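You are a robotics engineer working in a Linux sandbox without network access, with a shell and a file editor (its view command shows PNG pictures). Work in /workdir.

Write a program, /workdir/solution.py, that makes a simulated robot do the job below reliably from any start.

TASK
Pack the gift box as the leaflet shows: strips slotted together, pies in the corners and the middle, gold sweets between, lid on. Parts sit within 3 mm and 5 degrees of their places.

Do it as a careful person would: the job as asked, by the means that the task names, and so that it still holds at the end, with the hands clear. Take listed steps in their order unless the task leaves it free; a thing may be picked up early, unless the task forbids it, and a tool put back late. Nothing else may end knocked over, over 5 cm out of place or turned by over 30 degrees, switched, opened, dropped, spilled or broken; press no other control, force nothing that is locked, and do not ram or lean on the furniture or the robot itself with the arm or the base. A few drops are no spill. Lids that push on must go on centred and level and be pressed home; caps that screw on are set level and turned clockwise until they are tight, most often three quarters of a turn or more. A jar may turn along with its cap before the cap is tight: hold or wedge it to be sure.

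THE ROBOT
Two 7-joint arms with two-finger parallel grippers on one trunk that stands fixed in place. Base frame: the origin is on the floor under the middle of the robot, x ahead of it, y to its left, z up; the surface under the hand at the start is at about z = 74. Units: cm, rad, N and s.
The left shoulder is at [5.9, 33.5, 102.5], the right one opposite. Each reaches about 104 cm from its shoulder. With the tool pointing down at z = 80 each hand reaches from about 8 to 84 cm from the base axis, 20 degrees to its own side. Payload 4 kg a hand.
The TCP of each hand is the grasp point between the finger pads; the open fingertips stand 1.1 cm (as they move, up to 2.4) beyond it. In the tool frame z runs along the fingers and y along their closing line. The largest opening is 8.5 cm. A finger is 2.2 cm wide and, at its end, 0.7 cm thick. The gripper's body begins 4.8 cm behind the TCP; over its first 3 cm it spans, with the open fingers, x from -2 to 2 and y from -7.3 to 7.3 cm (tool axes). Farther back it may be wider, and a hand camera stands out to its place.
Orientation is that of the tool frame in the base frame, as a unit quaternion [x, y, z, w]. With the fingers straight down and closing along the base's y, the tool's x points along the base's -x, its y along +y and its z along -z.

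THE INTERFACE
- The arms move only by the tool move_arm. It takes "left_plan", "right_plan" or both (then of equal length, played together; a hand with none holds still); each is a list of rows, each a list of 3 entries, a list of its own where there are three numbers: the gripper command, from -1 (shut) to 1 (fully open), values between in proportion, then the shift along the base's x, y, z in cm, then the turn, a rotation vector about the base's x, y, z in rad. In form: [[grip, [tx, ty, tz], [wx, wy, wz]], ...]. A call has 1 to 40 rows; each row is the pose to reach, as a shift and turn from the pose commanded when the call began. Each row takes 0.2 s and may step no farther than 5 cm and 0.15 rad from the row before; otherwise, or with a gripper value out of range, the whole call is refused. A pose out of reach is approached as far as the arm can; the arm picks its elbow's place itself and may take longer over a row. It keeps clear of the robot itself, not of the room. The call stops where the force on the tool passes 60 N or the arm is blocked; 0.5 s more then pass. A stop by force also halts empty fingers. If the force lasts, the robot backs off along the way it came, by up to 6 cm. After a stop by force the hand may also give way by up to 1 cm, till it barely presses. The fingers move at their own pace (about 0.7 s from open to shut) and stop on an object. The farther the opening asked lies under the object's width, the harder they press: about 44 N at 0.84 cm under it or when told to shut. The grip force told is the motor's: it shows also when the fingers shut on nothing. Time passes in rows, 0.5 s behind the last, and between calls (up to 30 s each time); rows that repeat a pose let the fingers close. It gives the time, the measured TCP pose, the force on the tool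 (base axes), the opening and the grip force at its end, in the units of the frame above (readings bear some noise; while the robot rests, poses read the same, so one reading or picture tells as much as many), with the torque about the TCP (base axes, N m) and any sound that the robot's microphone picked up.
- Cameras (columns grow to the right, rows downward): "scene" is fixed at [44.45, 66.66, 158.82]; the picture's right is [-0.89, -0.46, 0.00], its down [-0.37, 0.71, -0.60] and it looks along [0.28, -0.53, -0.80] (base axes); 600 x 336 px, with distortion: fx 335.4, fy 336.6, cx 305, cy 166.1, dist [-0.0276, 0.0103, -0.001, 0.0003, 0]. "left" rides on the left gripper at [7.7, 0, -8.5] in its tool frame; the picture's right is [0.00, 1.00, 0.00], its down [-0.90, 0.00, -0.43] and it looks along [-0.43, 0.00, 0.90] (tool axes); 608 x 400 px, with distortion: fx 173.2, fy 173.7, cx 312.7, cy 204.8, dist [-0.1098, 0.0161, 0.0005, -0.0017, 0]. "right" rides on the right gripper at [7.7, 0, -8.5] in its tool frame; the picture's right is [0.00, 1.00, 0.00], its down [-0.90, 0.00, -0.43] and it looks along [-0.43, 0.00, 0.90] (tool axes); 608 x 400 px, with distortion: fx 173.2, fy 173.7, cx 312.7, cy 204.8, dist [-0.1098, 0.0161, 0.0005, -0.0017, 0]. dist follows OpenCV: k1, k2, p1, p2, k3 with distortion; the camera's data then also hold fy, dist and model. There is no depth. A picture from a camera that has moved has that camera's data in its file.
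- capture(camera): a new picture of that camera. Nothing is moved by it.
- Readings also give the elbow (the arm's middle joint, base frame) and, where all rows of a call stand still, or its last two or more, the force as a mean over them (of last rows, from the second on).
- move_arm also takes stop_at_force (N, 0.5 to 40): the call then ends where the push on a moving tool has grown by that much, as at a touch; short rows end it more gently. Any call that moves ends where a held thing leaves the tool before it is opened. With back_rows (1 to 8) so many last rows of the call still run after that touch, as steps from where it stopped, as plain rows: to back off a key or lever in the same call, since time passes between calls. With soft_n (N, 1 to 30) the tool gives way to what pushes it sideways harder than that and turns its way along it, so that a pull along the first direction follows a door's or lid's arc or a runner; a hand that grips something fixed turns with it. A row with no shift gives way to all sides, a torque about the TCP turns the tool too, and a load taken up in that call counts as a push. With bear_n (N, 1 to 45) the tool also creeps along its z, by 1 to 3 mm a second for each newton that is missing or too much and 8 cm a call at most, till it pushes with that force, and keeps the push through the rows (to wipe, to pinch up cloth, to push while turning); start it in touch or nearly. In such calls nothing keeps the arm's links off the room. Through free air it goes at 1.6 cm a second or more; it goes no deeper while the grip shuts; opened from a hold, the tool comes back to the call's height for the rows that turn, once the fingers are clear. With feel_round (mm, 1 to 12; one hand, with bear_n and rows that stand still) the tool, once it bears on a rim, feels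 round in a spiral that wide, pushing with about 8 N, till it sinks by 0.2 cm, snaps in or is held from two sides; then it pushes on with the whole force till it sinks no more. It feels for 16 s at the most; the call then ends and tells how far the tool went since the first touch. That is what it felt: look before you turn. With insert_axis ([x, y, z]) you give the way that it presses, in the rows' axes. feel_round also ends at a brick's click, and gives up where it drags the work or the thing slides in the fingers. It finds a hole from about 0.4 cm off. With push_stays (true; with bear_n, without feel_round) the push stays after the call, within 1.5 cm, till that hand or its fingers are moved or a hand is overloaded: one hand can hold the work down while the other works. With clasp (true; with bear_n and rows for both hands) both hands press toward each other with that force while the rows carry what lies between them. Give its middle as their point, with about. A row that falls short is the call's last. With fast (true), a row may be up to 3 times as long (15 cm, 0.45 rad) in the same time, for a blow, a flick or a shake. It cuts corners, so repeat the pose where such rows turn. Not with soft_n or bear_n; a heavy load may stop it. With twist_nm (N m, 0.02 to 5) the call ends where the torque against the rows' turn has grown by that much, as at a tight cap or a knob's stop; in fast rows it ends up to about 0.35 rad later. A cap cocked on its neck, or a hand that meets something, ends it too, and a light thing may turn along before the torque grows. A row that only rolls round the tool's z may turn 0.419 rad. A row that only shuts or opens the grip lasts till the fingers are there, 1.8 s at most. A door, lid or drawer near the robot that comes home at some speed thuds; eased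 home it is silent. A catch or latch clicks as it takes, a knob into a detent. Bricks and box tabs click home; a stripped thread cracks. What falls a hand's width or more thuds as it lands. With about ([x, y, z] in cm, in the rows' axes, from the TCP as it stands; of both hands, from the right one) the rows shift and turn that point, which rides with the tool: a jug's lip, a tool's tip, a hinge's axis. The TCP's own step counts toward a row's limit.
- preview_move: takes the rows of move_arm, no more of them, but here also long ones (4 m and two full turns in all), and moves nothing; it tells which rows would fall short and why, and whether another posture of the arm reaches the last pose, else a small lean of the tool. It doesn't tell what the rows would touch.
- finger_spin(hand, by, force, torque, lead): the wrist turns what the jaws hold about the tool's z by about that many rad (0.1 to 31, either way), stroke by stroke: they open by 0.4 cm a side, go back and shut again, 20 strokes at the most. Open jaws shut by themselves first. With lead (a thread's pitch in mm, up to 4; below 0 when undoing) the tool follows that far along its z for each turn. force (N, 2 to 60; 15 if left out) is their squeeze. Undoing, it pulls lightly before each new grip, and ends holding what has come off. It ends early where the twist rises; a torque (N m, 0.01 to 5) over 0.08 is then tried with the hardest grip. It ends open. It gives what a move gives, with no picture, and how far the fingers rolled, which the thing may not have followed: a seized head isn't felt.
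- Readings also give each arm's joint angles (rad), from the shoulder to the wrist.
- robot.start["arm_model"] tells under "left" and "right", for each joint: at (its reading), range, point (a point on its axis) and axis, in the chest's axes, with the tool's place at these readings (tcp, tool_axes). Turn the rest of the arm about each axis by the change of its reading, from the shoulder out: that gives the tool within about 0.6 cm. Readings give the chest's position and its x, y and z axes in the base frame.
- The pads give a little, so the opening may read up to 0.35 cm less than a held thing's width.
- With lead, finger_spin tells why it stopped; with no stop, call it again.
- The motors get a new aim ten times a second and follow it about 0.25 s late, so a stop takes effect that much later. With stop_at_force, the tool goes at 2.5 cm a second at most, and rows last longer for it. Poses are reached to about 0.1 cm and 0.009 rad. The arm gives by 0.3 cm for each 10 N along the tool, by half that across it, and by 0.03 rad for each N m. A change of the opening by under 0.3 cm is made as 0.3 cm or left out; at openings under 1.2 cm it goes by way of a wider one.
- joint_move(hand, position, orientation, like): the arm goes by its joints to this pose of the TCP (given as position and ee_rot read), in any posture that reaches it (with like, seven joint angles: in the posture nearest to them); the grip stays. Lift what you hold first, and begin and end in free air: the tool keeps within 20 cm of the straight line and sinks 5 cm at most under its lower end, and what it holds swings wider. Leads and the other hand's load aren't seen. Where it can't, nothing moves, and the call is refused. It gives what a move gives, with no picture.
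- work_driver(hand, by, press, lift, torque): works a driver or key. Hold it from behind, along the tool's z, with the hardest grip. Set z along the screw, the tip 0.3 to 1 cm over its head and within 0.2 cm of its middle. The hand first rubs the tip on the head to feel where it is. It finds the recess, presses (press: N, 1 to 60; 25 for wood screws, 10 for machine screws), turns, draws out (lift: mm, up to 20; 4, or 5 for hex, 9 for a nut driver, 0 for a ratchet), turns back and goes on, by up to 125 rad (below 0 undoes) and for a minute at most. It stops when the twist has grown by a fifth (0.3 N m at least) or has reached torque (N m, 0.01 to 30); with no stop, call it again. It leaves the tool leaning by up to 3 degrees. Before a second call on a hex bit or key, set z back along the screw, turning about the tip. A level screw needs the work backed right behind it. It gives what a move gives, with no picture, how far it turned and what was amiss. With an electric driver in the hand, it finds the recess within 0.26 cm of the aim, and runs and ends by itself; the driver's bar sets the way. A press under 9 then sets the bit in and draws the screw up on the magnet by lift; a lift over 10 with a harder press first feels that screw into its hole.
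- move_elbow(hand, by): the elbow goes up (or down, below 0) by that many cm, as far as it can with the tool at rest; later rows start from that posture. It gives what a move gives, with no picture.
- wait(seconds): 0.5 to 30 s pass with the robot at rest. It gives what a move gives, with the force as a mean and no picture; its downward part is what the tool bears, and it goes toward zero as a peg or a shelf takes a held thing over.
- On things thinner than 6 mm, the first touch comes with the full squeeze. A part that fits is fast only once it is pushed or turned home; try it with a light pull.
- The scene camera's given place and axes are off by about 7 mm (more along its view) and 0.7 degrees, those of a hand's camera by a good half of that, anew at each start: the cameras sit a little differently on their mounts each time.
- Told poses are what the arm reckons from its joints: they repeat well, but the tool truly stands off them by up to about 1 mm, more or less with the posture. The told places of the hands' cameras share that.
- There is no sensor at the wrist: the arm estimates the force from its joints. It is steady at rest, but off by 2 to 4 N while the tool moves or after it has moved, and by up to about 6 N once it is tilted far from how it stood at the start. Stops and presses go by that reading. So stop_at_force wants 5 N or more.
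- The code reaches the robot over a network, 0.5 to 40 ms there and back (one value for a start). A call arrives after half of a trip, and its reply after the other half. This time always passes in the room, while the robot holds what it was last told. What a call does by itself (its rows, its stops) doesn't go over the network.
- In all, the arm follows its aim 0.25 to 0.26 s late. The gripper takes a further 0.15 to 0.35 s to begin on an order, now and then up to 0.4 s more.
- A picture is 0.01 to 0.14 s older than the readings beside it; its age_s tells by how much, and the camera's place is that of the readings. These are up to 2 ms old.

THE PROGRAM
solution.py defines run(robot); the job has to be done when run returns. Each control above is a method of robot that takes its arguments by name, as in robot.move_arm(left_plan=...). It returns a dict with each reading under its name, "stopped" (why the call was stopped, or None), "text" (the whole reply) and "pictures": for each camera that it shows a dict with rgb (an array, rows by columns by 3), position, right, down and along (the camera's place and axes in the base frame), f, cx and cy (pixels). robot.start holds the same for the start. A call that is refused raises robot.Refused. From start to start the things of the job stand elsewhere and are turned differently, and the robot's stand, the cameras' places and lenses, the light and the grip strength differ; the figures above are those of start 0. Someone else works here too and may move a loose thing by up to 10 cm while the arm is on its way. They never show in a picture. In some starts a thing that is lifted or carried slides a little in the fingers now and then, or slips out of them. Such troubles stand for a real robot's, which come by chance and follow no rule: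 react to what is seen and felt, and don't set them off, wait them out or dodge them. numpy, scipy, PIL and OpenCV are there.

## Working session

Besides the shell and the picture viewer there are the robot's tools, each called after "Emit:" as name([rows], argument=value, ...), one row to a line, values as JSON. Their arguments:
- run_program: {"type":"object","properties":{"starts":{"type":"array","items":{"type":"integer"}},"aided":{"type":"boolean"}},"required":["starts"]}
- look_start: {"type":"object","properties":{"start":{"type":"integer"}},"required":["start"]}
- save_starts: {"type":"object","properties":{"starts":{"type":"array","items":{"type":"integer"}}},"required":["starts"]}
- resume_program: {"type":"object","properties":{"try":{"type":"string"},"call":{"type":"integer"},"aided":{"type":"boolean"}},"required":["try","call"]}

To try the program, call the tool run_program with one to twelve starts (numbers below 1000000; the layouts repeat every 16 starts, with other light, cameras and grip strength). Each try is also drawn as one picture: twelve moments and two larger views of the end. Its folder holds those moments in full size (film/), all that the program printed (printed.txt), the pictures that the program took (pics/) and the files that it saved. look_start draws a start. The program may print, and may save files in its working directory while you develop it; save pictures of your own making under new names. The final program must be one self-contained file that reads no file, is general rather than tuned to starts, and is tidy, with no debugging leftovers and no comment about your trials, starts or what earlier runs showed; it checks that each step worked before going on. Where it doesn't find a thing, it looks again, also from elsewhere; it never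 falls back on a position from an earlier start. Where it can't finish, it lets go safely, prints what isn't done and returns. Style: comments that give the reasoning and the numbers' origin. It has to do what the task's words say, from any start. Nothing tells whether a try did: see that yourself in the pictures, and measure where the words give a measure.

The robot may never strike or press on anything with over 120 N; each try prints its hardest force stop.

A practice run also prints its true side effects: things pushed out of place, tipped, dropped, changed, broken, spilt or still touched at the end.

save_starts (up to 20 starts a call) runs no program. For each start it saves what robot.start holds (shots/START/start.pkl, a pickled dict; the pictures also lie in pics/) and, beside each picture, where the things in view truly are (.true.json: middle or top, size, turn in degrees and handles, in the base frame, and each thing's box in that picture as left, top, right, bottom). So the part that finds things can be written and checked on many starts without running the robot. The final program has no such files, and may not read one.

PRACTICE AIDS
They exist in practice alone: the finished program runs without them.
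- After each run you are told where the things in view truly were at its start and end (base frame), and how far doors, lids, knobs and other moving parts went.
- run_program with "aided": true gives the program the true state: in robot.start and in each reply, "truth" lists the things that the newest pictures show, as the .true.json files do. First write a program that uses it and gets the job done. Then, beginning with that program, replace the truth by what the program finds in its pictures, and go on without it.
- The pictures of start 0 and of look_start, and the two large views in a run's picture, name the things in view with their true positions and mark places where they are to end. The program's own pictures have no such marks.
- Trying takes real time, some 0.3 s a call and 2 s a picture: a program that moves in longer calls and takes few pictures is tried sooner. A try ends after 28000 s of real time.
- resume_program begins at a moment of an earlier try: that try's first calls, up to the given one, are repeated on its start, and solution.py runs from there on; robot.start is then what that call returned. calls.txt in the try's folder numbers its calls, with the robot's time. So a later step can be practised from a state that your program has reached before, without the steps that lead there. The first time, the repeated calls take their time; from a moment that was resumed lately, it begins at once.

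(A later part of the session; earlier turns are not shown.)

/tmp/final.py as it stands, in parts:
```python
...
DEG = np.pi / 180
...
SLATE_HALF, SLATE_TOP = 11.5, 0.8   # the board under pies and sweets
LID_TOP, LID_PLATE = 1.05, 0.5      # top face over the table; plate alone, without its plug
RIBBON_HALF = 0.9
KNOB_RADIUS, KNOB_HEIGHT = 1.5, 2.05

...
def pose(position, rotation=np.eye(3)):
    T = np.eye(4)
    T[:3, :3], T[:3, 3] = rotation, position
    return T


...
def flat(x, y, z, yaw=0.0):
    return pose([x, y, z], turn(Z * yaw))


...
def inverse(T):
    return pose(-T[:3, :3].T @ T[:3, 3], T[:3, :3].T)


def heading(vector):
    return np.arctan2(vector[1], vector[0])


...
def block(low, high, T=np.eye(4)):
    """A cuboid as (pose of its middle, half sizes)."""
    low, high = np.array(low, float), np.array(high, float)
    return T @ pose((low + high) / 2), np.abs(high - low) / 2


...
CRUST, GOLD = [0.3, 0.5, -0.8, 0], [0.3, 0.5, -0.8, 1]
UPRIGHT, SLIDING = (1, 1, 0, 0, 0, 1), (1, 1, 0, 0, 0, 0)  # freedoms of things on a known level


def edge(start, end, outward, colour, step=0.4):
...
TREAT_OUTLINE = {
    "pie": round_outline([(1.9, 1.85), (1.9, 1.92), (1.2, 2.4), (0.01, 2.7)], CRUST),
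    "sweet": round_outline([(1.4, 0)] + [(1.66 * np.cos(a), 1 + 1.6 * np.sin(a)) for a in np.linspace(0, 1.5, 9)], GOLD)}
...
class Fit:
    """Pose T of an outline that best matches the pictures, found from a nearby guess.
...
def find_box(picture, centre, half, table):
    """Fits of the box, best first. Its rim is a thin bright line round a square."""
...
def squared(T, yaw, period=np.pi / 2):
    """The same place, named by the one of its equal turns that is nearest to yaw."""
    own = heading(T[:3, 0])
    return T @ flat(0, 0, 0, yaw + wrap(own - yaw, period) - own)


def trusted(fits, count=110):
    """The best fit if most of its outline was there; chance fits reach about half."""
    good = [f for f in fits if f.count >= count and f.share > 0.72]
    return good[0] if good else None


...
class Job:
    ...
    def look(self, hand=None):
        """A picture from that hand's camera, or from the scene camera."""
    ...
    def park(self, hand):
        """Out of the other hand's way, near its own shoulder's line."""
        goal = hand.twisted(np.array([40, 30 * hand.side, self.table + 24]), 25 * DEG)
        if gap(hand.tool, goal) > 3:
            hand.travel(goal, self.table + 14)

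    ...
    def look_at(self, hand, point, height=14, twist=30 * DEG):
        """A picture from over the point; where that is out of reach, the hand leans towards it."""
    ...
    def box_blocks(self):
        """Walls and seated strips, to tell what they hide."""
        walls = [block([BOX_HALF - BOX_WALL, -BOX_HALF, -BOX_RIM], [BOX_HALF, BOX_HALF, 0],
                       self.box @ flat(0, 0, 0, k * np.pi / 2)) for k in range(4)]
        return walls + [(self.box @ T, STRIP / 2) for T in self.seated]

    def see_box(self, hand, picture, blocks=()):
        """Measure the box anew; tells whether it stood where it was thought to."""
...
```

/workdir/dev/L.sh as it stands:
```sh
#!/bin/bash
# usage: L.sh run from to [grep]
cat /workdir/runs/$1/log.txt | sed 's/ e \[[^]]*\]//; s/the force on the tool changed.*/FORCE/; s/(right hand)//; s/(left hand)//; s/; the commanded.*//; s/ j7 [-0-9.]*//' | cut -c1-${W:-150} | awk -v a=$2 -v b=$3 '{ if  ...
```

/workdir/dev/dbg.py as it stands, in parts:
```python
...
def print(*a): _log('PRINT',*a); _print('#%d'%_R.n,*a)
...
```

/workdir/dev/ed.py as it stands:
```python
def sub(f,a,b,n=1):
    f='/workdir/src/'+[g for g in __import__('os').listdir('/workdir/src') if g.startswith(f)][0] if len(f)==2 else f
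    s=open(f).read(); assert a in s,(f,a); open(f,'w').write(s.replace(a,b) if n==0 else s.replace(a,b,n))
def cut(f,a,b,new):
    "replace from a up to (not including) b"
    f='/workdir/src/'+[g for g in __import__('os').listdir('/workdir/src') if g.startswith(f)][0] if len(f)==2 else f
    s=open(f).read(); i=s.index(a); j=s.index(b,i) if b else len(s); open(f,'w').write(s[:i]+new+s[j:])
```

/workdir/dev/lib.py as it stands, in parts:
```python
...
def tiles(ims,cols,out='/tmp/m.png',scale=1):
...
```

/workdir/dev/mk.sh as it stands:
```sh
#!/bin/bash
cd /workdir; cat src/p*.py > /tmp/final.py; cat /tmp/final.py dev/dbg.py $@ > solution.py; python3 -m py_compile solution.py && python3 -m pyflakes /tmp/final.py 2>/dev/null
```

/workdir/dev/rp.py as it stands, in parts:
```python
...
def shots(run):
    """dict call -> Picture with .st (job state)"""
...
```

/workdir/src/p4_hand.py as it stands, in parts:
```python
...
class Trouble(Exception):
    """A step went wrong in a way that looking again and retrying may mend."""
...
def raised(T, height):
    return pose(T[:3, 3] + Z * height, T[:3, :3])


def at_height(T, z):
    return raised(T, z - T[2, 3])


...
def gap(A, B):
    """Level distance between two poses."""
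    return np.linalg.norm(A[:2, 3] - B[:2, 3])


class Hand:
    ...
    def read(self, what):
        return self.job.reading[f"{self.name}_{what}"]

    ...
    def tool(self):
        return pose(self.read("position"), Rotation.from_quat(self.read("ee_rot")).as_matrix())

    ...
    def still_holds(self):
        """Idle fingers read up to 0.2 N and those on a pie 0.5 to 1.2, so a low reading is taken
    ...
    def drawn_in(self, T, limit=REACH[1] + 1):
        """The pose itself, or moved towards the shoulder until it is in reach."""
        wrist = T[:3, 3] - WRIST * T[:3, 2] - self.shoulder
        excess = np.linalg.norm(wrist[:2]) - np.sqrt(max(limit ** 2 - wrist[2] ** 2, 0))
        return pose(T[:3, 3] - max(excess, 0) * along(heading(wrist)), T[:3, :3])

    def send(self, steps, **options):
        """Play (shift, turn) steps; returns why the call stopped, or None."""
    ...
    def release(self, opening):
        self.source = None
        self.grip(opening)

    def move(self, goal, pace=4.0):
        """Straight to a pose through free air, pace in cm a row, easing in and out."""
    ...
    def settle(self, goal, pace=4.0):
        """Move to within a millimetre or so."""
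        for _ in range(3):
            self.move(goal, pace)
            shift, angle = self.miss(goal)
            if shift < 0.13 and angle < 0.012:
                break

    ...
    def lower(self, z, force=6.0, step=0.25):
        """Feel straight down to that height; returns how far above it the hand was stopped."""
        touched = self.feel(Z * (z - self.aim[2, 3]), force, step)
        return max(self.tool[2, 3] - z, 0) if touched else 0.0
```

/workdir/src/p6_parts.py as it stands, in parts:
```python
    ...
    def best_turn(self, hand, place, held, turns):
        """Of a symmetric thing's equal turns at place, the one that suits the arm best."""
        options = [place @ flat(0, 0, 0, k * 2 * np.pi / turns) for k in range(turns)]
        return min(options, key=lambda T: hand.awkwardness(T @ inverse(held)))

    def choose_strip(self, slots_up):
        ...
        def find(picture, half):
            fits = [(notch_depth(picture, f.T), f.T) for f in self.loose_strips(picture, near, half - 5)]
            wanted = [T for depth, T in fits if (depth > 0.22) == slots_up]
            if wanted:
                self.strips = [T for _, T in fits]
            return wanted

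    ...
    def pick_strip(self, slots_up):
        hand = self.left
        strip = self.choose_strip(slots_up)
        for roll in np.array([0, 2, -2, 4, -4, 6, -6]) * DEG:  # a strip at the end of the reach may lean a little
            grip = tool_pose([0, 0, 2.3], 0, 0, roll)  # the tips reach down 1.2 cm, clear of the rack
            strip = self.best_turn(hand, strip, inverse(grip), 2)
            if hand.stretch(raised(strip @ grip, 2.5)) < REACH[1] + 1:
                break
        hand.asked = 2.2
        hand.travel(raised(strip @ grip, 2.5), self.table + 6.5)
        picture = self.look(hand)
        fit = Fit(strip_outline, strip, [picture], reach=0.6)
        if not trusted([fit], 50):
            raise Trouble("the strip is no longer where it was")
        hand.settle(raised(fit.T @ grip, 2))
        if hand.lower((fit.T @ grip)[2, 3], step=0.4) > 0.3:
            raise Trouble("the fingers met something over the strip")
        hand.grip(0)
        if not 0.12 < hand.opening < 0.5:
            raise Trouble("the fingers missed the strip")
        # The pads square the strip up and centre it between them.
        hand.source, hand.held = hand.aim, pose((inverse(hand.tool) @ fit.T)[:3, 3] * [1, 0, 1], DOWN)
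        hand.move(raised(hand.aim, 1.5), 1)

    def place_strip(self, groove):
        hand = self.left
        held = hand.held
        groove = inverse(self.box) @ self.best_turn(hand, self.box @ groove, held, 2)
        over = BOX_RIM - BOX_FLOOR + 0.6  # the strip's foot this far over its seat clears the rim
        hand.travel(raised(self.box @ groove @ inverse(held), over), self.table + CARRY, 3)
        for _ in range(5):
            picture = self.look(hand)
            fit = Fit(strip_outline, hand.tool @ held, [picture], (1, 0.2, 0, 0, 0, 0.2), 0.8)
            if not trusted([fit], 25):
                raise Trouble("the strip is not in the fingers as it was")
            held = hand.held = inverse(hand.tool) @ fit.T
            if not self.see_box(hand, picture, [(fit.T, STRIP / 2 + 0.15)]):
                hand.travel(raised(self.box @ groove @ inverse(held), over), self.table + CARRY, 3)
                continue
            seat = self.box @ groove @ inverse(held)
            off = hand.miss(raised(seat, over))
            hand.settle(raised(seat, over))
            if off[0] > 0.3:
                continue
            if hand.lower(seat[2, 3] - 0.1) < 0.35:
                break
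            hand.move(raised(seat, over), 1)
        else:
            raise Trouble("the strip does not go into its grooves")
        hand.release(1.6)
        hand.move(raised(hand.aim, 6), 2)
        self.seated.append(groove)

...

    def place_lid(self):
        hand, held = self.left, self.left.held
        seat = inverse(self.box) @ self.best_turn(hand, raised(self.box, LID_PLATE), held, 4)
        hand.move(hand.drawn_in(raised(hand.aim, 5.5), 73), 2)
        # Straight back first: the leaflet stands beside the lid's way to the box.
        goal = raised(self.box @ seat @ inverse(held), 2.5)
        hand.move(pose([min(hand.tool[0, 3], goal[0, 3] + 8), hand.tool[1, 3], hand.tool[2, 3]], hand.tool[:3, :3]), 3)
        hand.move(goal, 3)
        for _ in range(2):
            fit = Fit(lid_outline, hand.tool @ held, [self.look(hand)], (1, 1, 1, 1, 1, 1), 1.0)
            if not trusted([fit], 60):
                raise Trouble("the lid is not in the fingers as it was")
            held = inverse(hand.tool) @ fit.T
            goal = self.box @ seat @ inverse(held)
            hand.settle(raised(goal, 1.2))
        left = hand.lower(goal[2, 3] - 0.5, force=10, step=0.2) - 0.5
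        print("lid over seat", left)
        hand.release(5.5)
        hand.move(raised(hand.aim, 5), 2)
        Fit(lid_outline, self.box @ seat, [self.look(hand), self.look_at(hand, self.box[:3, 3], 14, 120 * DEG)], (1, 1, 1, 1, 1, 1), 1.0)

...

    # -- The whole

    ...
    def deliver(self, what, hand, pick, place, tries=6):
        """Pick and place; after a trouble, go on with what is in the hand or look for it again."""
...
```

View /workdir/runs/023_start7/film.png

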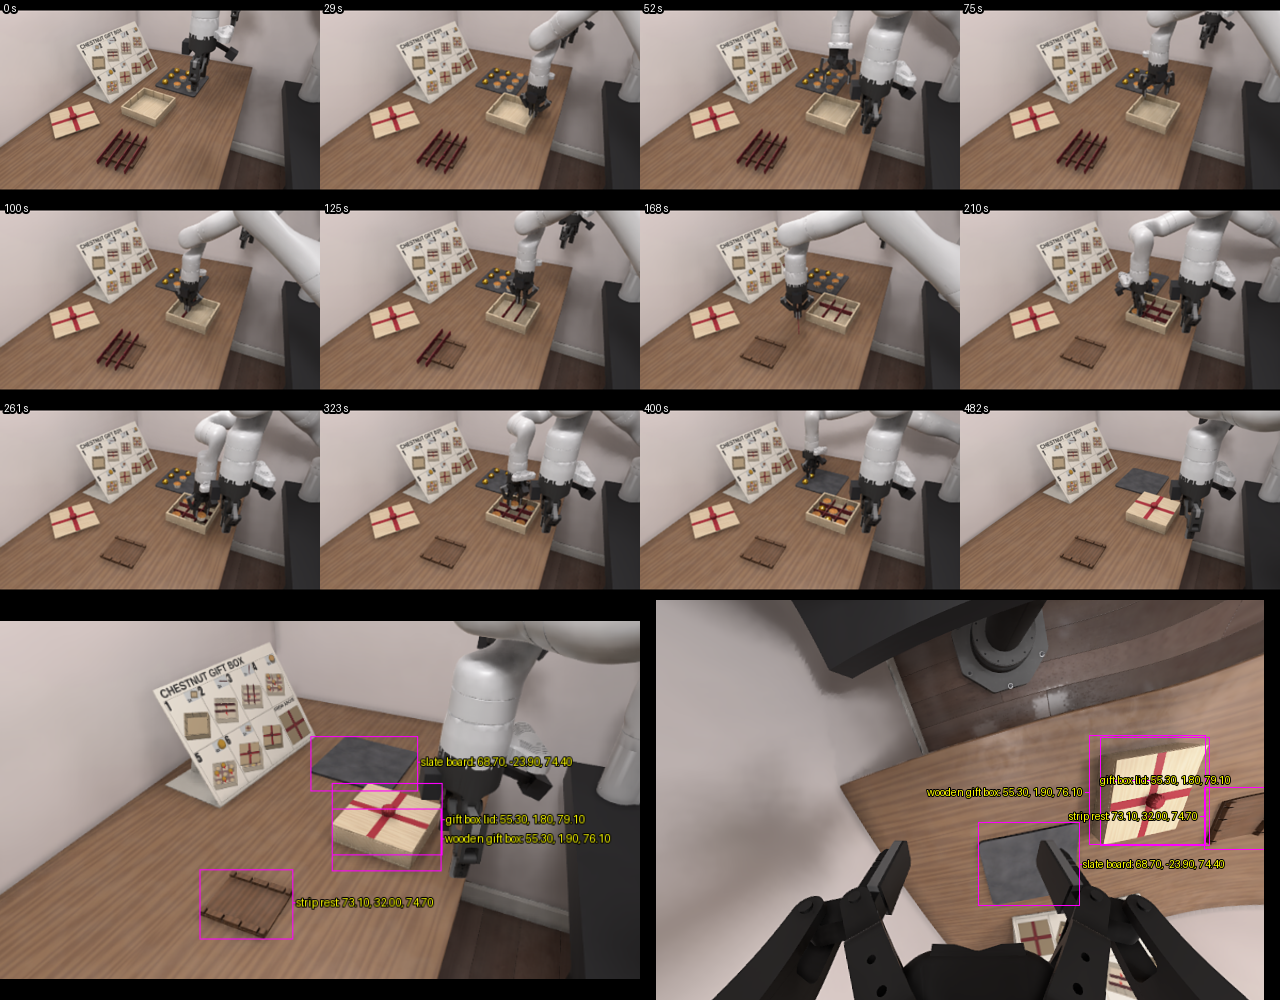

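```bash
cd /workdir && for r in 023_start5 023_start7; do grep -E "check_treat [ps]|INHAND" runs/$r/log.txt | cut -c1-140 | sed 's/step//; s/,0.,0.,0.,0.//' | tail -28;  W=170 dev/L.sh $r 338 400 | grep -v capture ; done
```

```text
  INHAND slotted card strip [-0.22,0.,2.35] tilt 180 turn 168.0
  INHAND little pie [0.65,-0.02,2.02] tilt 0 turn -8.0
  INHAND little pie [0.57,0.02,2.12] tilt 0 turn -136.0
  FIT check_treat pie n59 s0.98 [61.43,7.41,74.53]  [-0.06,-0.08,-0.06] TRUE-est [-0.03,-0.01,0.02] tilt 0 
  INHAND little pie [-0.53,0.04,2.] tilt 0 turn 66.0
  INHAND little pie [-0.51,-0.07,2.02] tilt 0 turn 26.0
  FIT check_treat pie n58 s0.97 [59.23,-3.52,74.53]  [0.03,0.08,-0.08] TRUE-est [-0.03,0.02,0.02] tilt 0 
  INHAND little pie [0.58,0.05,2.03] tilt 0 turn -82.0
  INHAND little pie [0.58,0.01,2.1] tilt 0 turn -127.0
  FIT check_treat pie n60 s1.00 [50.47,9.69,74.53]  [0.06,-0.04,-0.07] TRUE-est [0.03,0.01,0.02] tilt 0 
  INHAND little pie [-0.56,-0.02,2.] tilt 0 turn -146.0
  INHAND little pie [-0.65,0.01,2.05] tilt 0 turn 77.0
  FIT check_treat pie n58 s0.97 [48.18,-1.3,74.53]  [-0.,-0.04,-0.11] TRUE-est [-0.08,0.,0.02] tilt 0 
  INHAND little pie [0.13,0.03,1.96] tilt 0 turn 140.0
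  INHAND little pie [0.12,0.01,1.95] tilt 0 turn 96.0
  FIT check_treat pie n58 s0.97 [54.8,3.09,74.53]  [-0.06,0.03,-0.14]  
  FIT check_treat sweet n59 s0.98 [60.43,1.91,74.53]  [0.07,-0.01,-0.08] TRUE-est [-0.13,-0.01,-0.03] tilt 0 
  INHAND foil wrapped sweet [0.02,-0.05,1.41] tilt 0 turn 103.0
  INHAND foil wrapped sweet [-0.11,-0.04,0.84] tilt 0 turn 17.0
  FIT check_treat sweet n52 s0.87 [55.94,8.6,74.53]  [-0.01,-0.03,-0.06] TRUE-est [-0.04,-0.,-0.03] tilt 0 
  INHAND foil wrapped sweet [0.11,0.02,1.45] tilt 0 turn 177.0
  INHAND foil wrapped sweet [-0.02,-0.08,1.45] tilt 0 turn 101.0
  FIT check_treat sweet n58 s0.97 [53.62,-2.32,74.53]  [-0.1,0.08,-0.1] TRUE-est [-0.02,-0.08,-0.03] tilt 0 
  INHAND foil wrapped sweet [0.07,0.01,1.49] tilt 0 turn 29.0
  INHAND foil wrapped sweet [-0.01,0.05,1.4] tilt 0 turn 31.0
  FIT check_treat sweet n57 s0.95 [49.34,4.25,74.53]  [0.04,0.02,-0.07] TRUE-est [-0.04,-0.05,-0.03] tilt 0 
  INHAND gift box lid [-0.46,-0.11,2.61] tilt 0 turn 169.0
  INHAND gift box lid [-0.37,-0.09,2.65] tilt 0 turn 168.0
   #338 t422 r 1 [0.,-0.01,-0.5] -> [49.33,4.25,79.1] w3.25/3.48 g5.4 F [0.1,0.,0.1] 
   #339 t424 r 1 [0.,0.,0.] -> [49.32,4.24,79.1] w3.80/3.83 g0.1 F [0.2,-0.1,-0.1] 
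   #340 t425 r 4 [0.,0.,4.] -> [49.35,4.27,83.14] w3.80/3.83 g0.1 F [0.5,-0.9,0.] 
>> check_treat #340
   #341 t427 r 3 [4.9,-0.91,-0.09] -> [54.21,3.29,83.04] w8.50/8.53 g0.1 F [-0.6,-0.7,-0.2] 
  FIT check_treat sweet n57 s0.95 [49.34,4.25,74.53] step [0.04,0.02,0.,0.,0.,0.,-0.07] TRUE-est [-0.04,-0.05,-0.03] tilt 0 
   #343 t428 r 3 [0.,0.,5.] -> [54.22,3.31,88.06] w8.50/8.53 g0.2 F [-0.5,-1.9,-0.2] 
   #344 t431 r 11 [-14.22,-33.33,9.99] -> [39.94,-29.98,98.] w8.50/8.53 g0.1 F [0.9,0.7,0.] 
   #345 t433 l 10 [14.96,-22.88,-12.99] -> [55.04,7.06,84.98] w8.50/8.48 g0.1 F [0.7,0.4,0.2] 
>> pick_lid #346
   #347 t435 l 1 [0.,0.,0.51] -> [55.,7.1,85.48] w6.50/6.48 g0.1 F [1.8,0.9,0.6] 
   #348 t438 l 15 [28.27,25.46,0.01] -> [83.23,32.61,85.44] w6.50/6.48 g0.0 F [-0.3,-0.2,1.3] 
   #349 t439 l 2 [0.01,-0.01,-2.91] -> [83.23,32.58,82.59] w6.50/6.48 g0.1 F [0.2,-0.1,0.9] 
  FIT pick_lid lid n214 s1.00 [84.1,32.05,75.08] step [0.54,-0.55,0.,0.,0.,-0.1,-0.14] TRUE-est [0.1,0.05,-0.08] tilt 0 
   #351 t440 l 2 [0.58,-0.52,-2.] -> [83.82,32.03,80.55] w6.50/6.48 g0.0 F [0.3,0.3,0.5] 
   #352 t442 l 7 [-0.,-0.,-2.49] -> [83.83,32.03,78.09] w6.50/6.48 g0.0 F [0.6,0.9,0.2] 
   #353 t444 l 1 [0.,0.,0.] -> [83.81,32.04,78.14] w0.00/3.00 g28.9 F [0.2,-0.1,0.8] 
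>> place_lid #353
   #354 t445 l 4 [0.,0.,5.5] -> [83.78,32.06,83.68] w0.00/3.00 g28.5 F [1.5,0.5,-1.1] 
   #355 t447 l 9 [-21.11,0.01,0.06] -> [62.73,32.04,83.7] w0.00/3.00 g29.2 F [0.3,-0.5,0.1] 
   #356 t451 l 15 [-8.01,-28.65,0.61] -> [54.74,3.36,84.34] w0.00/3.00 g28.9 F [0.6,0.,-0.4] 
  INHAND gift box lid [-0.46,-0.11,2.61] tilt 0 turn 169.0
  FIT place_lid lid n189 s1.00 [54.68,3.04,81.28] step [0.03,-0.01,-0.,-0.15,0.38,-0.02,-0.08] TRUE-est [0.12,0.06,-0.08] tilt 0 
   #358 t452 l 2 [0.,0.06,-1.31] -> [54.7,3.46,82.95] w0.00/3.00 g28.8 F [1.,0.3,1.] 
  INHAND gift box lid [-0.37,-0.09,2.65] tilt 0 turn 168.0
  FIT place_lid lid n188 s1.00 [54.63,3.11,79.88] step [0.01,0.01,-0.01,-0.03,-0.,-0.05,-0.08] TRUE-est [0.07,-0.01,-0.08] tilt 0 
   #360 t453 l 1 [-0.01,0.01,0.02] -> [54.71,3.46,83.02] w0.00/3.00 g28.6 F [1.,0.4,0.5] 
   #361 t456 l 9 [-0.,-0.,-1.7] -> [54.75,3.45,81.8] w0.00/3.00 g29.3 F [1.6,0.5,2.1] stopped in row 9 : FORCE
PRINT lid over seat -0.001851159179452111
   #362 t457 l 1 [0.,0.,0.] -> [54.74,3.45,81.8] w5.50/5.48 g0.1 F [1.4,0.6,1.3] 
   #363 t458 l 4 [0.,0.,5.] -> [54.67,3.48,86.84] w5.50/5.48 g0.0 F [1.9,-0.8,1.] 
   #365 t460 l 5 [0.08,3.65,1.22] -> [54.79,7.12,88.04] w8.50/8.48 g0.0 F [1.1,0.1,0.4] 
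  FIT place_lid lid n465 s1.00 [54.63,3.12,78.73] step [0.01,-0.01,-0.,-0.22,0.24,0.16,-0.13] TRUE-est [0.07,-0.02,-0.13] tilt 0 
   #367 t462 l 10 [-14.78,22.88,10.] -> [39.97,29.96,97.98] w8.50/8.48 g0.1 F [1.3,-0.6,1.2] 
  INHAND slotted card strip [0.07,-0.02,2.14] tilt 180 turn -8.0
  FIT check_treat pie n59 s0.98 [61.65,6.6,74.44]  [-0.01,-0.04,-0.13] TRUE-est [0.05,0.1,0.11] tilt 0 
  INHAND little pie [-0.71,0.03,1.9] tilt 0 turn -22.0
  INHAND little pie [-0.58,0.02,1.9] tilt 0 turn -66.0
  FIT check_treat pie n58 s0.97 [60.26,-4.49,74.44]  [0.08,0.01,-0.1] TRUE-est [-0.06,-0.01,0.11] tilt 0 
  INHAND little pie [0.68,-0.02,1.94] tilt 0 turn -96.0
  INHAND little pie [0.64,0.04,1.96] tilt 0 turn -136.0
  FIT check_treat pie n58 s0.97 [50.53,8.16,74.44]  [0.04,-0.01,-0.15] TRUE-est [-0.03,0.04,0.11] tilt 0 
  INHAND little pie [-0.54,0.07,1.93] tilt 0 turn -160.0
  INHAND little pie [-0.56,-0.01,2.02] tilt 0 turn 68.0
  FIT check_treat pie n59 s0.98 [49.,-3.08,74.44]  [0.02,-0.03,-0.15] TRUE-est [-0.,0.08,0.11] tilt 0 
  INHAND little pie [-0.03,0.07,1.91] tilt 0 turn 126.0
  INHAND little pie [-0.06,0.05,1.99] tilt 0 turn 82.0
  FIT check_treat pie n58 s0.97 [55.41,1.92,74.44]  [0.06,0.05,-0.1] TRUE-est [-0.01,-0.02,0.11] tilt 0 
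  INHAND foil wrapped sweet [0.09,0.06,1.36] tilt 0 turn -59.0
  INHAND foil wrapped sweet [0.11,0.02,1.38] tilt 0 turn -39.0
  FIT check_treat sweet n59 s0.98 [60.88,1.14,74.44]  [-0.03,0.01,-0.1] TRUE-est [0.02,-0.04,0.06] tilt 0 
  INHAND foil wrapped sweet [-0.03,0.04,1.36] tilt 0 turn 163.0
  INHAND foil wrapped sweet [0.02,0.04,1.32] tilt 0 turn 93.0
  FIT check_treat sweet n57 s0.95 [56.14,7.45,74.44]  [0.04,0.04,-0.09] TRUE-est [-0.04,0.05,0.06] tilt 0 
  INHAND foil wrapped sweet [0.02,0.07,1.39] tilt 0 turn 89.0
  INHAND foil wrapped sweet [0.16,0.02,1.41] tilt 0 turn 14.0
  FIT check_treat sweet n60 s1.00 [54.57,-3.66,74.44]  [-0.02,0.09,-0.19] TRUE-est [0.03,0.06,0.06] tilt 0 
  INHAND foil wrapped sweet [-0.06,0.01,1.39] tilt 0 turn 15.0
  INHAND foil wrapped sweet [-0.16,-0.,1.32] tilt 0 turn 14.0
  FIT check_treat sweet n58 s0.97 [49.73,2.69,74.44]  [-0.03,0.06,-0.06] TRUE-est [-0.03,0.01,0.06] tilt 0 
  INHAND gift box lid [-1.27,-0.01,1.93] tilt 0 turn 172.0
  INHAND gift box lid [-1.23,0.02,1.9] tilt 0 turn 172.0
   #338 t438 r 1 [0.,0.,0.] -> [49.54,2.58,79.17] w3.80/3.81 g0.1 F [-0.3,1.3,0.9] 
   #339 t439 r 4 [0.,0.,4.] -> [49.57,2.64,83.16] w3.80/3.84 g0.1 F [-0.9,1.1,-1.5] 
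>> check_treat #339
   #340 t441 r 3 [5.17,-0.7,-0.2] -> [54.67,1.88,82.96] w8.50/8.52 g0.0 F [-1.7,0.6,0.1] 
  FIT check_treat sweet n58 s0.97 [49.73,2.69,74.44] step [-0.03,0.06,0.,0.,0.,0.,-0.06] TRUE-est [-0.03,0.01,0.06] tilt 0 
   #342 t442 r 3 [0.,0.,5.] -> [54.73,1.97,87.93] w8.50/8.52 g0.1 F [-0.7,1.7,-1.7] 
   #343 t445 r 11 [-14.71,-31.94,10.] -> [39.94,-30.05,97.92] w8.50/8.52 g0.1 F [-0.6,3.2,0.3] 
   #344 t448 l 10 [15.53,-24.16,-13.] -> [55.51,5.87,84.89] w8.50/8.52 g0.0 F [-1.2,-0.8,-0.3] 
>> pick_lid #345
   #346 t449 l 1 [0.,0.,0.51] -> [55.51,5.86,85.43] w6.50/6.53 g0.0 F [-0.9,-0.1,-0.9] 
   #347 t454 l 20 [45.99,19.06,0.] -> [101.46,24.9,85.45] w6.50/6.53 g0.0 F [0.4,-2.6,1.7] 
   #348 t455 l 2 [0.01,0.01,-3.19] -> [101.51,24.96,82.19] w6.50/6.53 g0.0 F [0.3,-3.2,1.7] 
  FIT pick_lid lid n161 s1.00 [102.74,24.4,74.99] step [0.62,-0.08,0.,0.,0.,-0.49,0.01] TRUE-est [-0.04,-0.,0.01] tilt 0 
   #350 t456 l 2 [0.44,-0.45,-1.98] -> [101.92,24.48,80.3] w6.50/6.53 g0.1 F [-0.2,-2.6,2.3] 
   #351 t458 l 7 [-0.,-0.,-2.51] -> [101.97,24.47,77.77] w6.50/6.48 g0.1 F [0.1,-2.2,3.3] 
   #352 t460 l 1 [0.,0.,0.] -> [101.97,24.46,77.74] w0.00/2.96 g36.5 F [0.3,-2.5,3.2] 
>> place_lid #352
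   #353 t462 l 4 [0.,0.,5.5] -> [101.9,24.48,83.06] w0.00/2.96 g37.5 F [0.9,-3.,1.6] 
   #354 t466 l 14 [-38.97,-0.,-0.14] -> [62.97,24.46,83.11] w0.00/2.96 g36.3 F [-0.2,-2.4,1.2] 
   #355 t468 l 9 [-8.,-21.91,0.82] -> [55.07,2.58,83.98] w0.00/2.96 g36.5 F [1.4,-1.1,2.5] 
  INHAND gift box lid [-1.27,-0.01,1.93] tilt 0 turn 172.0
  FIT place_lid lid n140 s0.99 [55.39,1.9,81.3] step [-0.,-0.03,0.07,0.13,0.07,-0.16,-0.06] TRUE-est [0.01,0.,-0.] tilt 0 
   #357 t469 l 2 [0.01,-0.01,-1.39] -> [55.02,2.6,82.53] w0.00/2.96 g36.7 F [2.1,-0.5,3.4] 
  INHAND gift box lid [-1.23,0.02,1.9] tilt 0 turn 172.0
  FIT place_lid lid n140 s0.99 [55.3,1.9,79.87] step [0.01,-0.,0.02,-0.03,-0.02,0.14,-0.06] TRUE-est [-0.,0.,0.03] tilt 0 
   #359 t470 l 1 [0.,0.,-0.03] -> [55.02,2.59,82.52] w0.00/2.96 g35.9 F [2.,-0.5,3.4] 
   #360 t472 l 9 [-0.,-0.,-1.71] -> [55.06,2.5,81.3] w0.00/2.96 g36.6 F [1.3,0.7,11.7] 
PRINT lid over seat -0.5
   #361 t475 l 1 [0.,0.,0.] -> [55.06,2.49,81.31] w5.50/5.56 g0.0 F [2.4,0.,3.3] 
   #362 t476 l 4 [0.,0.,5.] -> [55.09,2.6,85.81] w5.50/5.56 g0.1 F [2.5,-1.2,3.3] 
   #364 t479 l 12 [0.46,3.28,2.14] -> [55.45,5.8,87.98] w8.50/8.52 g0.1 F [-0.3,0.2,0.3] 
  FIT place_lid lid n394 s1.00 [55.33,1.85,78.66] step [0.01,0.03,0.02,-0.03,0.07,-0.19,-0.12] TRUE-est [-0.03,-0.05,-0.06] tilt 0 
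   #366 t482 l 10 [-15.48,24.15,9.99] -> [39.98,30.,97.95] w8.50/8.52 g0.1 F [-1.6,0.6,-0.2] 
```

```bash
cd /workdir && W=170 dev/L.sh 023_start5 92 112 | sed 's/ F \[[^]]*\]//'; cat > /tmp/t.py <<'EOF'
exec(open('/workdir/dev/rp.py').read())
S=shots('023_start5')
ks=[k for k in S if 92<k<112]
for k in ks: print(k,[(t['centre'],t['yaw'],t['tilt']) for t in S[k].truth if 'strip' in t['name']])
tiles([cv2.putText(S[k].rgb[::-1,::-1].copy().astype(np.uint8),str(k),(5,20),0,.7,(255,255,0),2) for k in ks[:4]],2,scale=1)
EOF
python3 /tmp/t.py
```

```text
   #92 t137 l 1 [0.,0.,0.] -> [54.12,0.36,77.78] w1.60/1.59 g0.1 
   #93 t138 l 4 [0.,0.,6.] -> [54.08,0.35,83.81] w1.60/1.59 g0.0 
>> pick_strip #93
   #94 t142 l 14 [6.37,29.5,2.91] -> [60.5,29.88,86.7] w8.50/8.53 g0.1 
   #95 capture left
   #96 t144 l 4 [5.46,-2.56,-6.17] -> [65.9,27.29,80.49] w2.20/2.16 g0.1 
   #97 capture left
  FIT pick_strip card n71 s0.68 [65.88,27.27,75.73] step [-0.04,0.06,0.,0.,0.,-0.1,0.14] TRUE-est [0.12,0.03,-0.03] tilt 180 
PRINT a strip: the strip is no longer where it was
   #98 t145 l 1 [0.,0.,0.] -> [65.9,27.29,80.49] w2.56/2.57 g0.1 
   #99 t146 l 3 [0.,0.,3.01] -> [65.94,27.3,83.53] w2.56/2.57 g0.0 
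>> pick_strip #99
   #100 t148 l 3 [-5.46,2.56,3.17] -> [60.47,29.94,86.71] w8.50/8.53 g0.1 
   #101 capture left
   #102 t150 l 4 [5.45,-2.6,-6.17] -> [65.9,27.24,80.52] w2.20/2.19 g0.0 
   #103 capture left
  FIT pick_strip card n76 s0.73 [65.9,27.28,75.73] step [-0.01,0.02,0.,0.,0.,-0.18,0.16] TRUE-est [0.1,0.02,-0.03] tilt 180 
   #104 t151 l 1 [-0.02,0.01,-0.5] -> [65.95,27.26,80.03] w2.20/2.19 g0.1 
   #105 t152 l 5 [-0.,-0.,-2.] -> [65.96,27.23,78.04] w2.20/2.19 g0.0 
   #106 t154 l 1 [0.,0.,0.] -> [65.95,27.24,78.02] w0.00/0.27 g24.2 
   #107 t155 l 3 [0.,0.,1.5] -> [65.93,27.25,79.61] w0.00/0.27 g24.0 
>> place_strip #107
   #108 t156 l 3 [0.,0.,3.98] -> [65.96,27.26,83.55] w0.00/0.27 g24.0 
   #109 t159 l 14 [-10.74,-21.42,-0.] -> [55.14,5.85,83.46] w0.00/0.27 g23.5 
   #110 t160 l 2 [0.01,-0.,-1.29] -> [55.18,5.84,82.25] w0.00/0.27 g24.2 
   #111 capture left
  INHAND slotted card strip [-0.22,0.,2.35] tilt 180 turn 168.0
  FIT place_strip card n44 s0.96 [55.22,5.82,79.96] step [0.,-0.02,0.,0.,0.,-0.1,-0.13] TRUE-est [0.18,-0.02,-0.06] tilt 180 
   #112 t161 l 1 [0.06,0.01,-0.01] -> [55.18,5.85,82.24] w0.00/0.27 g24.0 
95 [([57.5, 2.5, 75.6], -102.0, 0), ([52.1, 3.6, 75.6], -102.0, 0), ([54.2, 0.3, 75.6], 168.0, 180), ([66.0, 27.3, 75.7], -96.0, 180), ([60.6, 28.0, 74.7], -97.0, 0)]
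97 [([57.5, 2.5, 75.6], -102.0, 0), ([52.1, 3.6, 75.6], -102.0, 0), ([54.2, 0.3, 75.6], 168.0, 180), ([66.0, 27.3, 75.7], -96.0, 180), ([60.6, 28.0, 74.7], -97.0, 0)]
101 [([57.5, 2.5, 75.6], -102.0, 0), ([52.1, 3.6, 75.6], -102.0, 0), ([54.2, 0.3, 75.6], 168.0, 180), ([66.0, 27.3, 75.7], -96.0, 180), ([60.6, 28.0, 74.7], -97.0, 0)]
103 [([57.5, 2.5, 75.6], -102.0, 0), ([52.1, 3.6, 75.6], -102.0, 0), ([54.2, 0.3, 75.6], 168.0, 180), ([66.0, 27.3, 75.7], -96.0, 180), ([60.6, 28.0, 74.7], -97.0, 0)]
111 [([57.5, 2.5, 75.6], -102.0, 0), ([52.1, 3.6, 75.6], -102.0, 0), ([54.2, 0.3, 75.6], 168.0, 180), ([55.4, 5.8, 79.9], 168.0, 180), ([60.6, 28.0, 74.7], -97.0, 0)]
```

View /tmp/m.png

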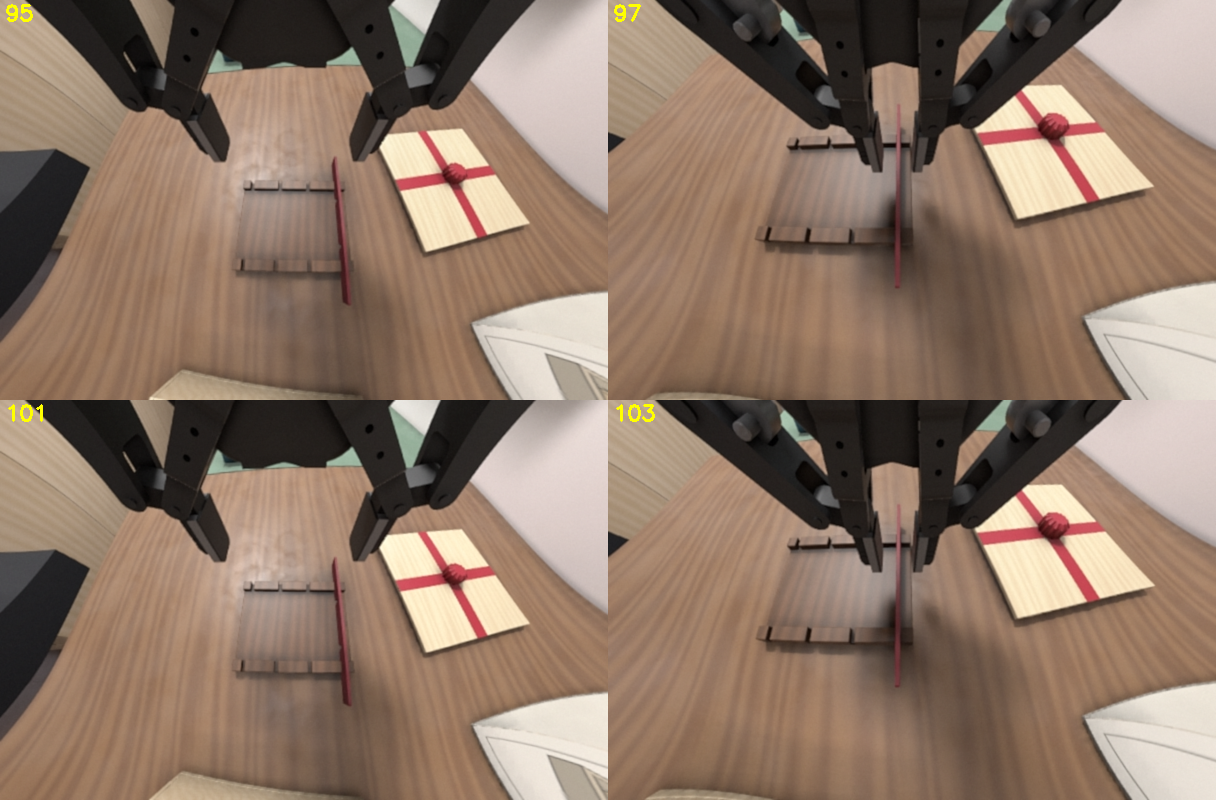

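```bash
cd /workdir && python3 - <<'EOF'
exec(open('/workdir/dev/ed.py').read())
sub('p0',"LID_TOP, LID_PLATE = 1.05, 0.5 ","LID_TOP, LID_PLATE = 1.0, 0.4  ")
sub('p0',"1.5, 2.05","1.5, 2.1")
sub('p5',"def trusted(fits, count=110):","def trusted(fits, count=110, share=0.72):")
sub('p5',"f.share > 0.72]","f.share > share]")
sub('p6',"""        if not trusted([fit], 50):
            raise Trouble("the strip is no""","""        if not trusted([fit], 45, 0.5):  # its edges are faint over the dark rack
            raise Trouble("the strip is no""")
sub('p6',"if not trusted([fit], 25):","if not (hand.still_holds() and trusted([fit], 20, 0.5)):")
sub('p6',"""                self.strips = [T for _, T in fits]
""","""                self.strips = [T for _, T in fits]
""")
cut('p6',"    def place_lid","    # -- The whole",'''    def watch_box(self, guess, blocks=()):
        """Where the parked right hand's camera sees the box."""
        picture = self.look(self.right)
        fits = [Fit(box_outline, guess, [picture], reach=0.4, blocks=blocks)]
        if not trusted(fits, 50):
            fits = [Fit(box_outline, at_height(f.T, guess[2, 3]), [picture], reach=0.8, blocks=blocks)
                    for f in find_box(picture, guess[:3, 3], 24, self.table)]
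        fit = trusted(fits, 50)
        if not fit:
            raise Trouble("the box is not to be seen")
        return squared(fit.T, heading(guess[:3, 0]))

    def place_lid(self):
        hand = self.left
        seat = inverse(self.box) @ self.best_turn(hand, raised(self.box, LID_PLATE), hand.held, 4)
        goal = raised(self.box @ seat @ inverse(hand.held), 5)
        hand.move(hand.drawn_in(at_height(hand.aim, goal[2, 3] - 2.5), 73), 2)
        # Straight back first: the leaflet stands beside the lid's way to the box.
        hand.move(pose([min(hand.aim[0, 3], goal[0, 3] + 8), *hand.aim[1:3, 3]], hand.aim[:3, :3]), 3)
        hand.move(goal, 3)
        # The lid hides the box from its own hand's camera; the other one tells how it has moved.
        seen = self.watch_box(self.watched, [block([-9.2, -9.2, -1.2], [9.2, 9.2, 2], hand.tool @ hand.held)])
        if gap(seen, self.watched) > 0.15:
            self.box, self.watched = seen @ inverse(self.watched) @ self.box, seen
        for height in (5, 1.2):
            fit = Fit(lid_outline, hand.tool @ hand.held, [self.look(hand)], FREE, 1.0)
            if not (hand.still_holds() and trusted([fit], 60)):
                raise Trouble("the lid is not in the fingers as it was")
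            hand.held = inverse(hand.tool) @ fit.T
            goal = self.box @ seat @ inverse(hand.held)
            hand.settle(raised(goal, 1.2), 2)
        hand.lower(goal[2, 3] - 0.4, force=8, step=0.2)
        if hand.tool[2, 3] - goal[2, 3] > 0.18:  # the plug, 0.6 cm deep, rides on the rim
            hand.send([(np.zeros(3), np.zeros(3))] * 2, bear_n=6, feel_round=3, insert_axis=[0, 0, -1])
            hand.aim = hand.tool
        hand.release(5.5)
        hand.move(raised(hand.aim, 5), 2)
        views = [self.look(hand), self.look_at(hand, self.box[:3, 3], 14, 120 * DEG)]
        fit = Fit(lid_outline, self.box @ seat, views, FREE, 1.0)
        self.lid = flat(*fit.T[:3, 3], heading(fit.T[:3, 0]))
        # Riding on one wall, the lid would stand 0.3 cm high in the middle and lean by 2 degrees.
        if not trusted([fit]) or fit.step[2] > 0.2 or np.hypot(*fit.step[3:5]) > 1 * DEG:
            raise Trouble("the lid does not sit in the box")

    def close_box(self):
        self.park(self.right)
        picture = self.look_at(self.left, self.box[:3, 3], 11, 120 * DEG)
        self.see_box(self.left, picture)
        for cell in self.cells:
            Fit(TREAT_OUTLINE[cell.kind], self.box @ pose(cell.middle), [picture], SLIDING, 0.9, self.box_blocks())
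        self.watched = self.watch_box(self.box)
        self.deliver("the lid", self.left, self.pick_lid, self.place_lid)

''')
sub('p2',"  # freedoms of things on a known level\n","  # freedoms of things on a known level\nFREE = (1, 1, 1, 1, 1, 1)\n")
EOF
dev/mk.sh
```

```text
(no output)
```

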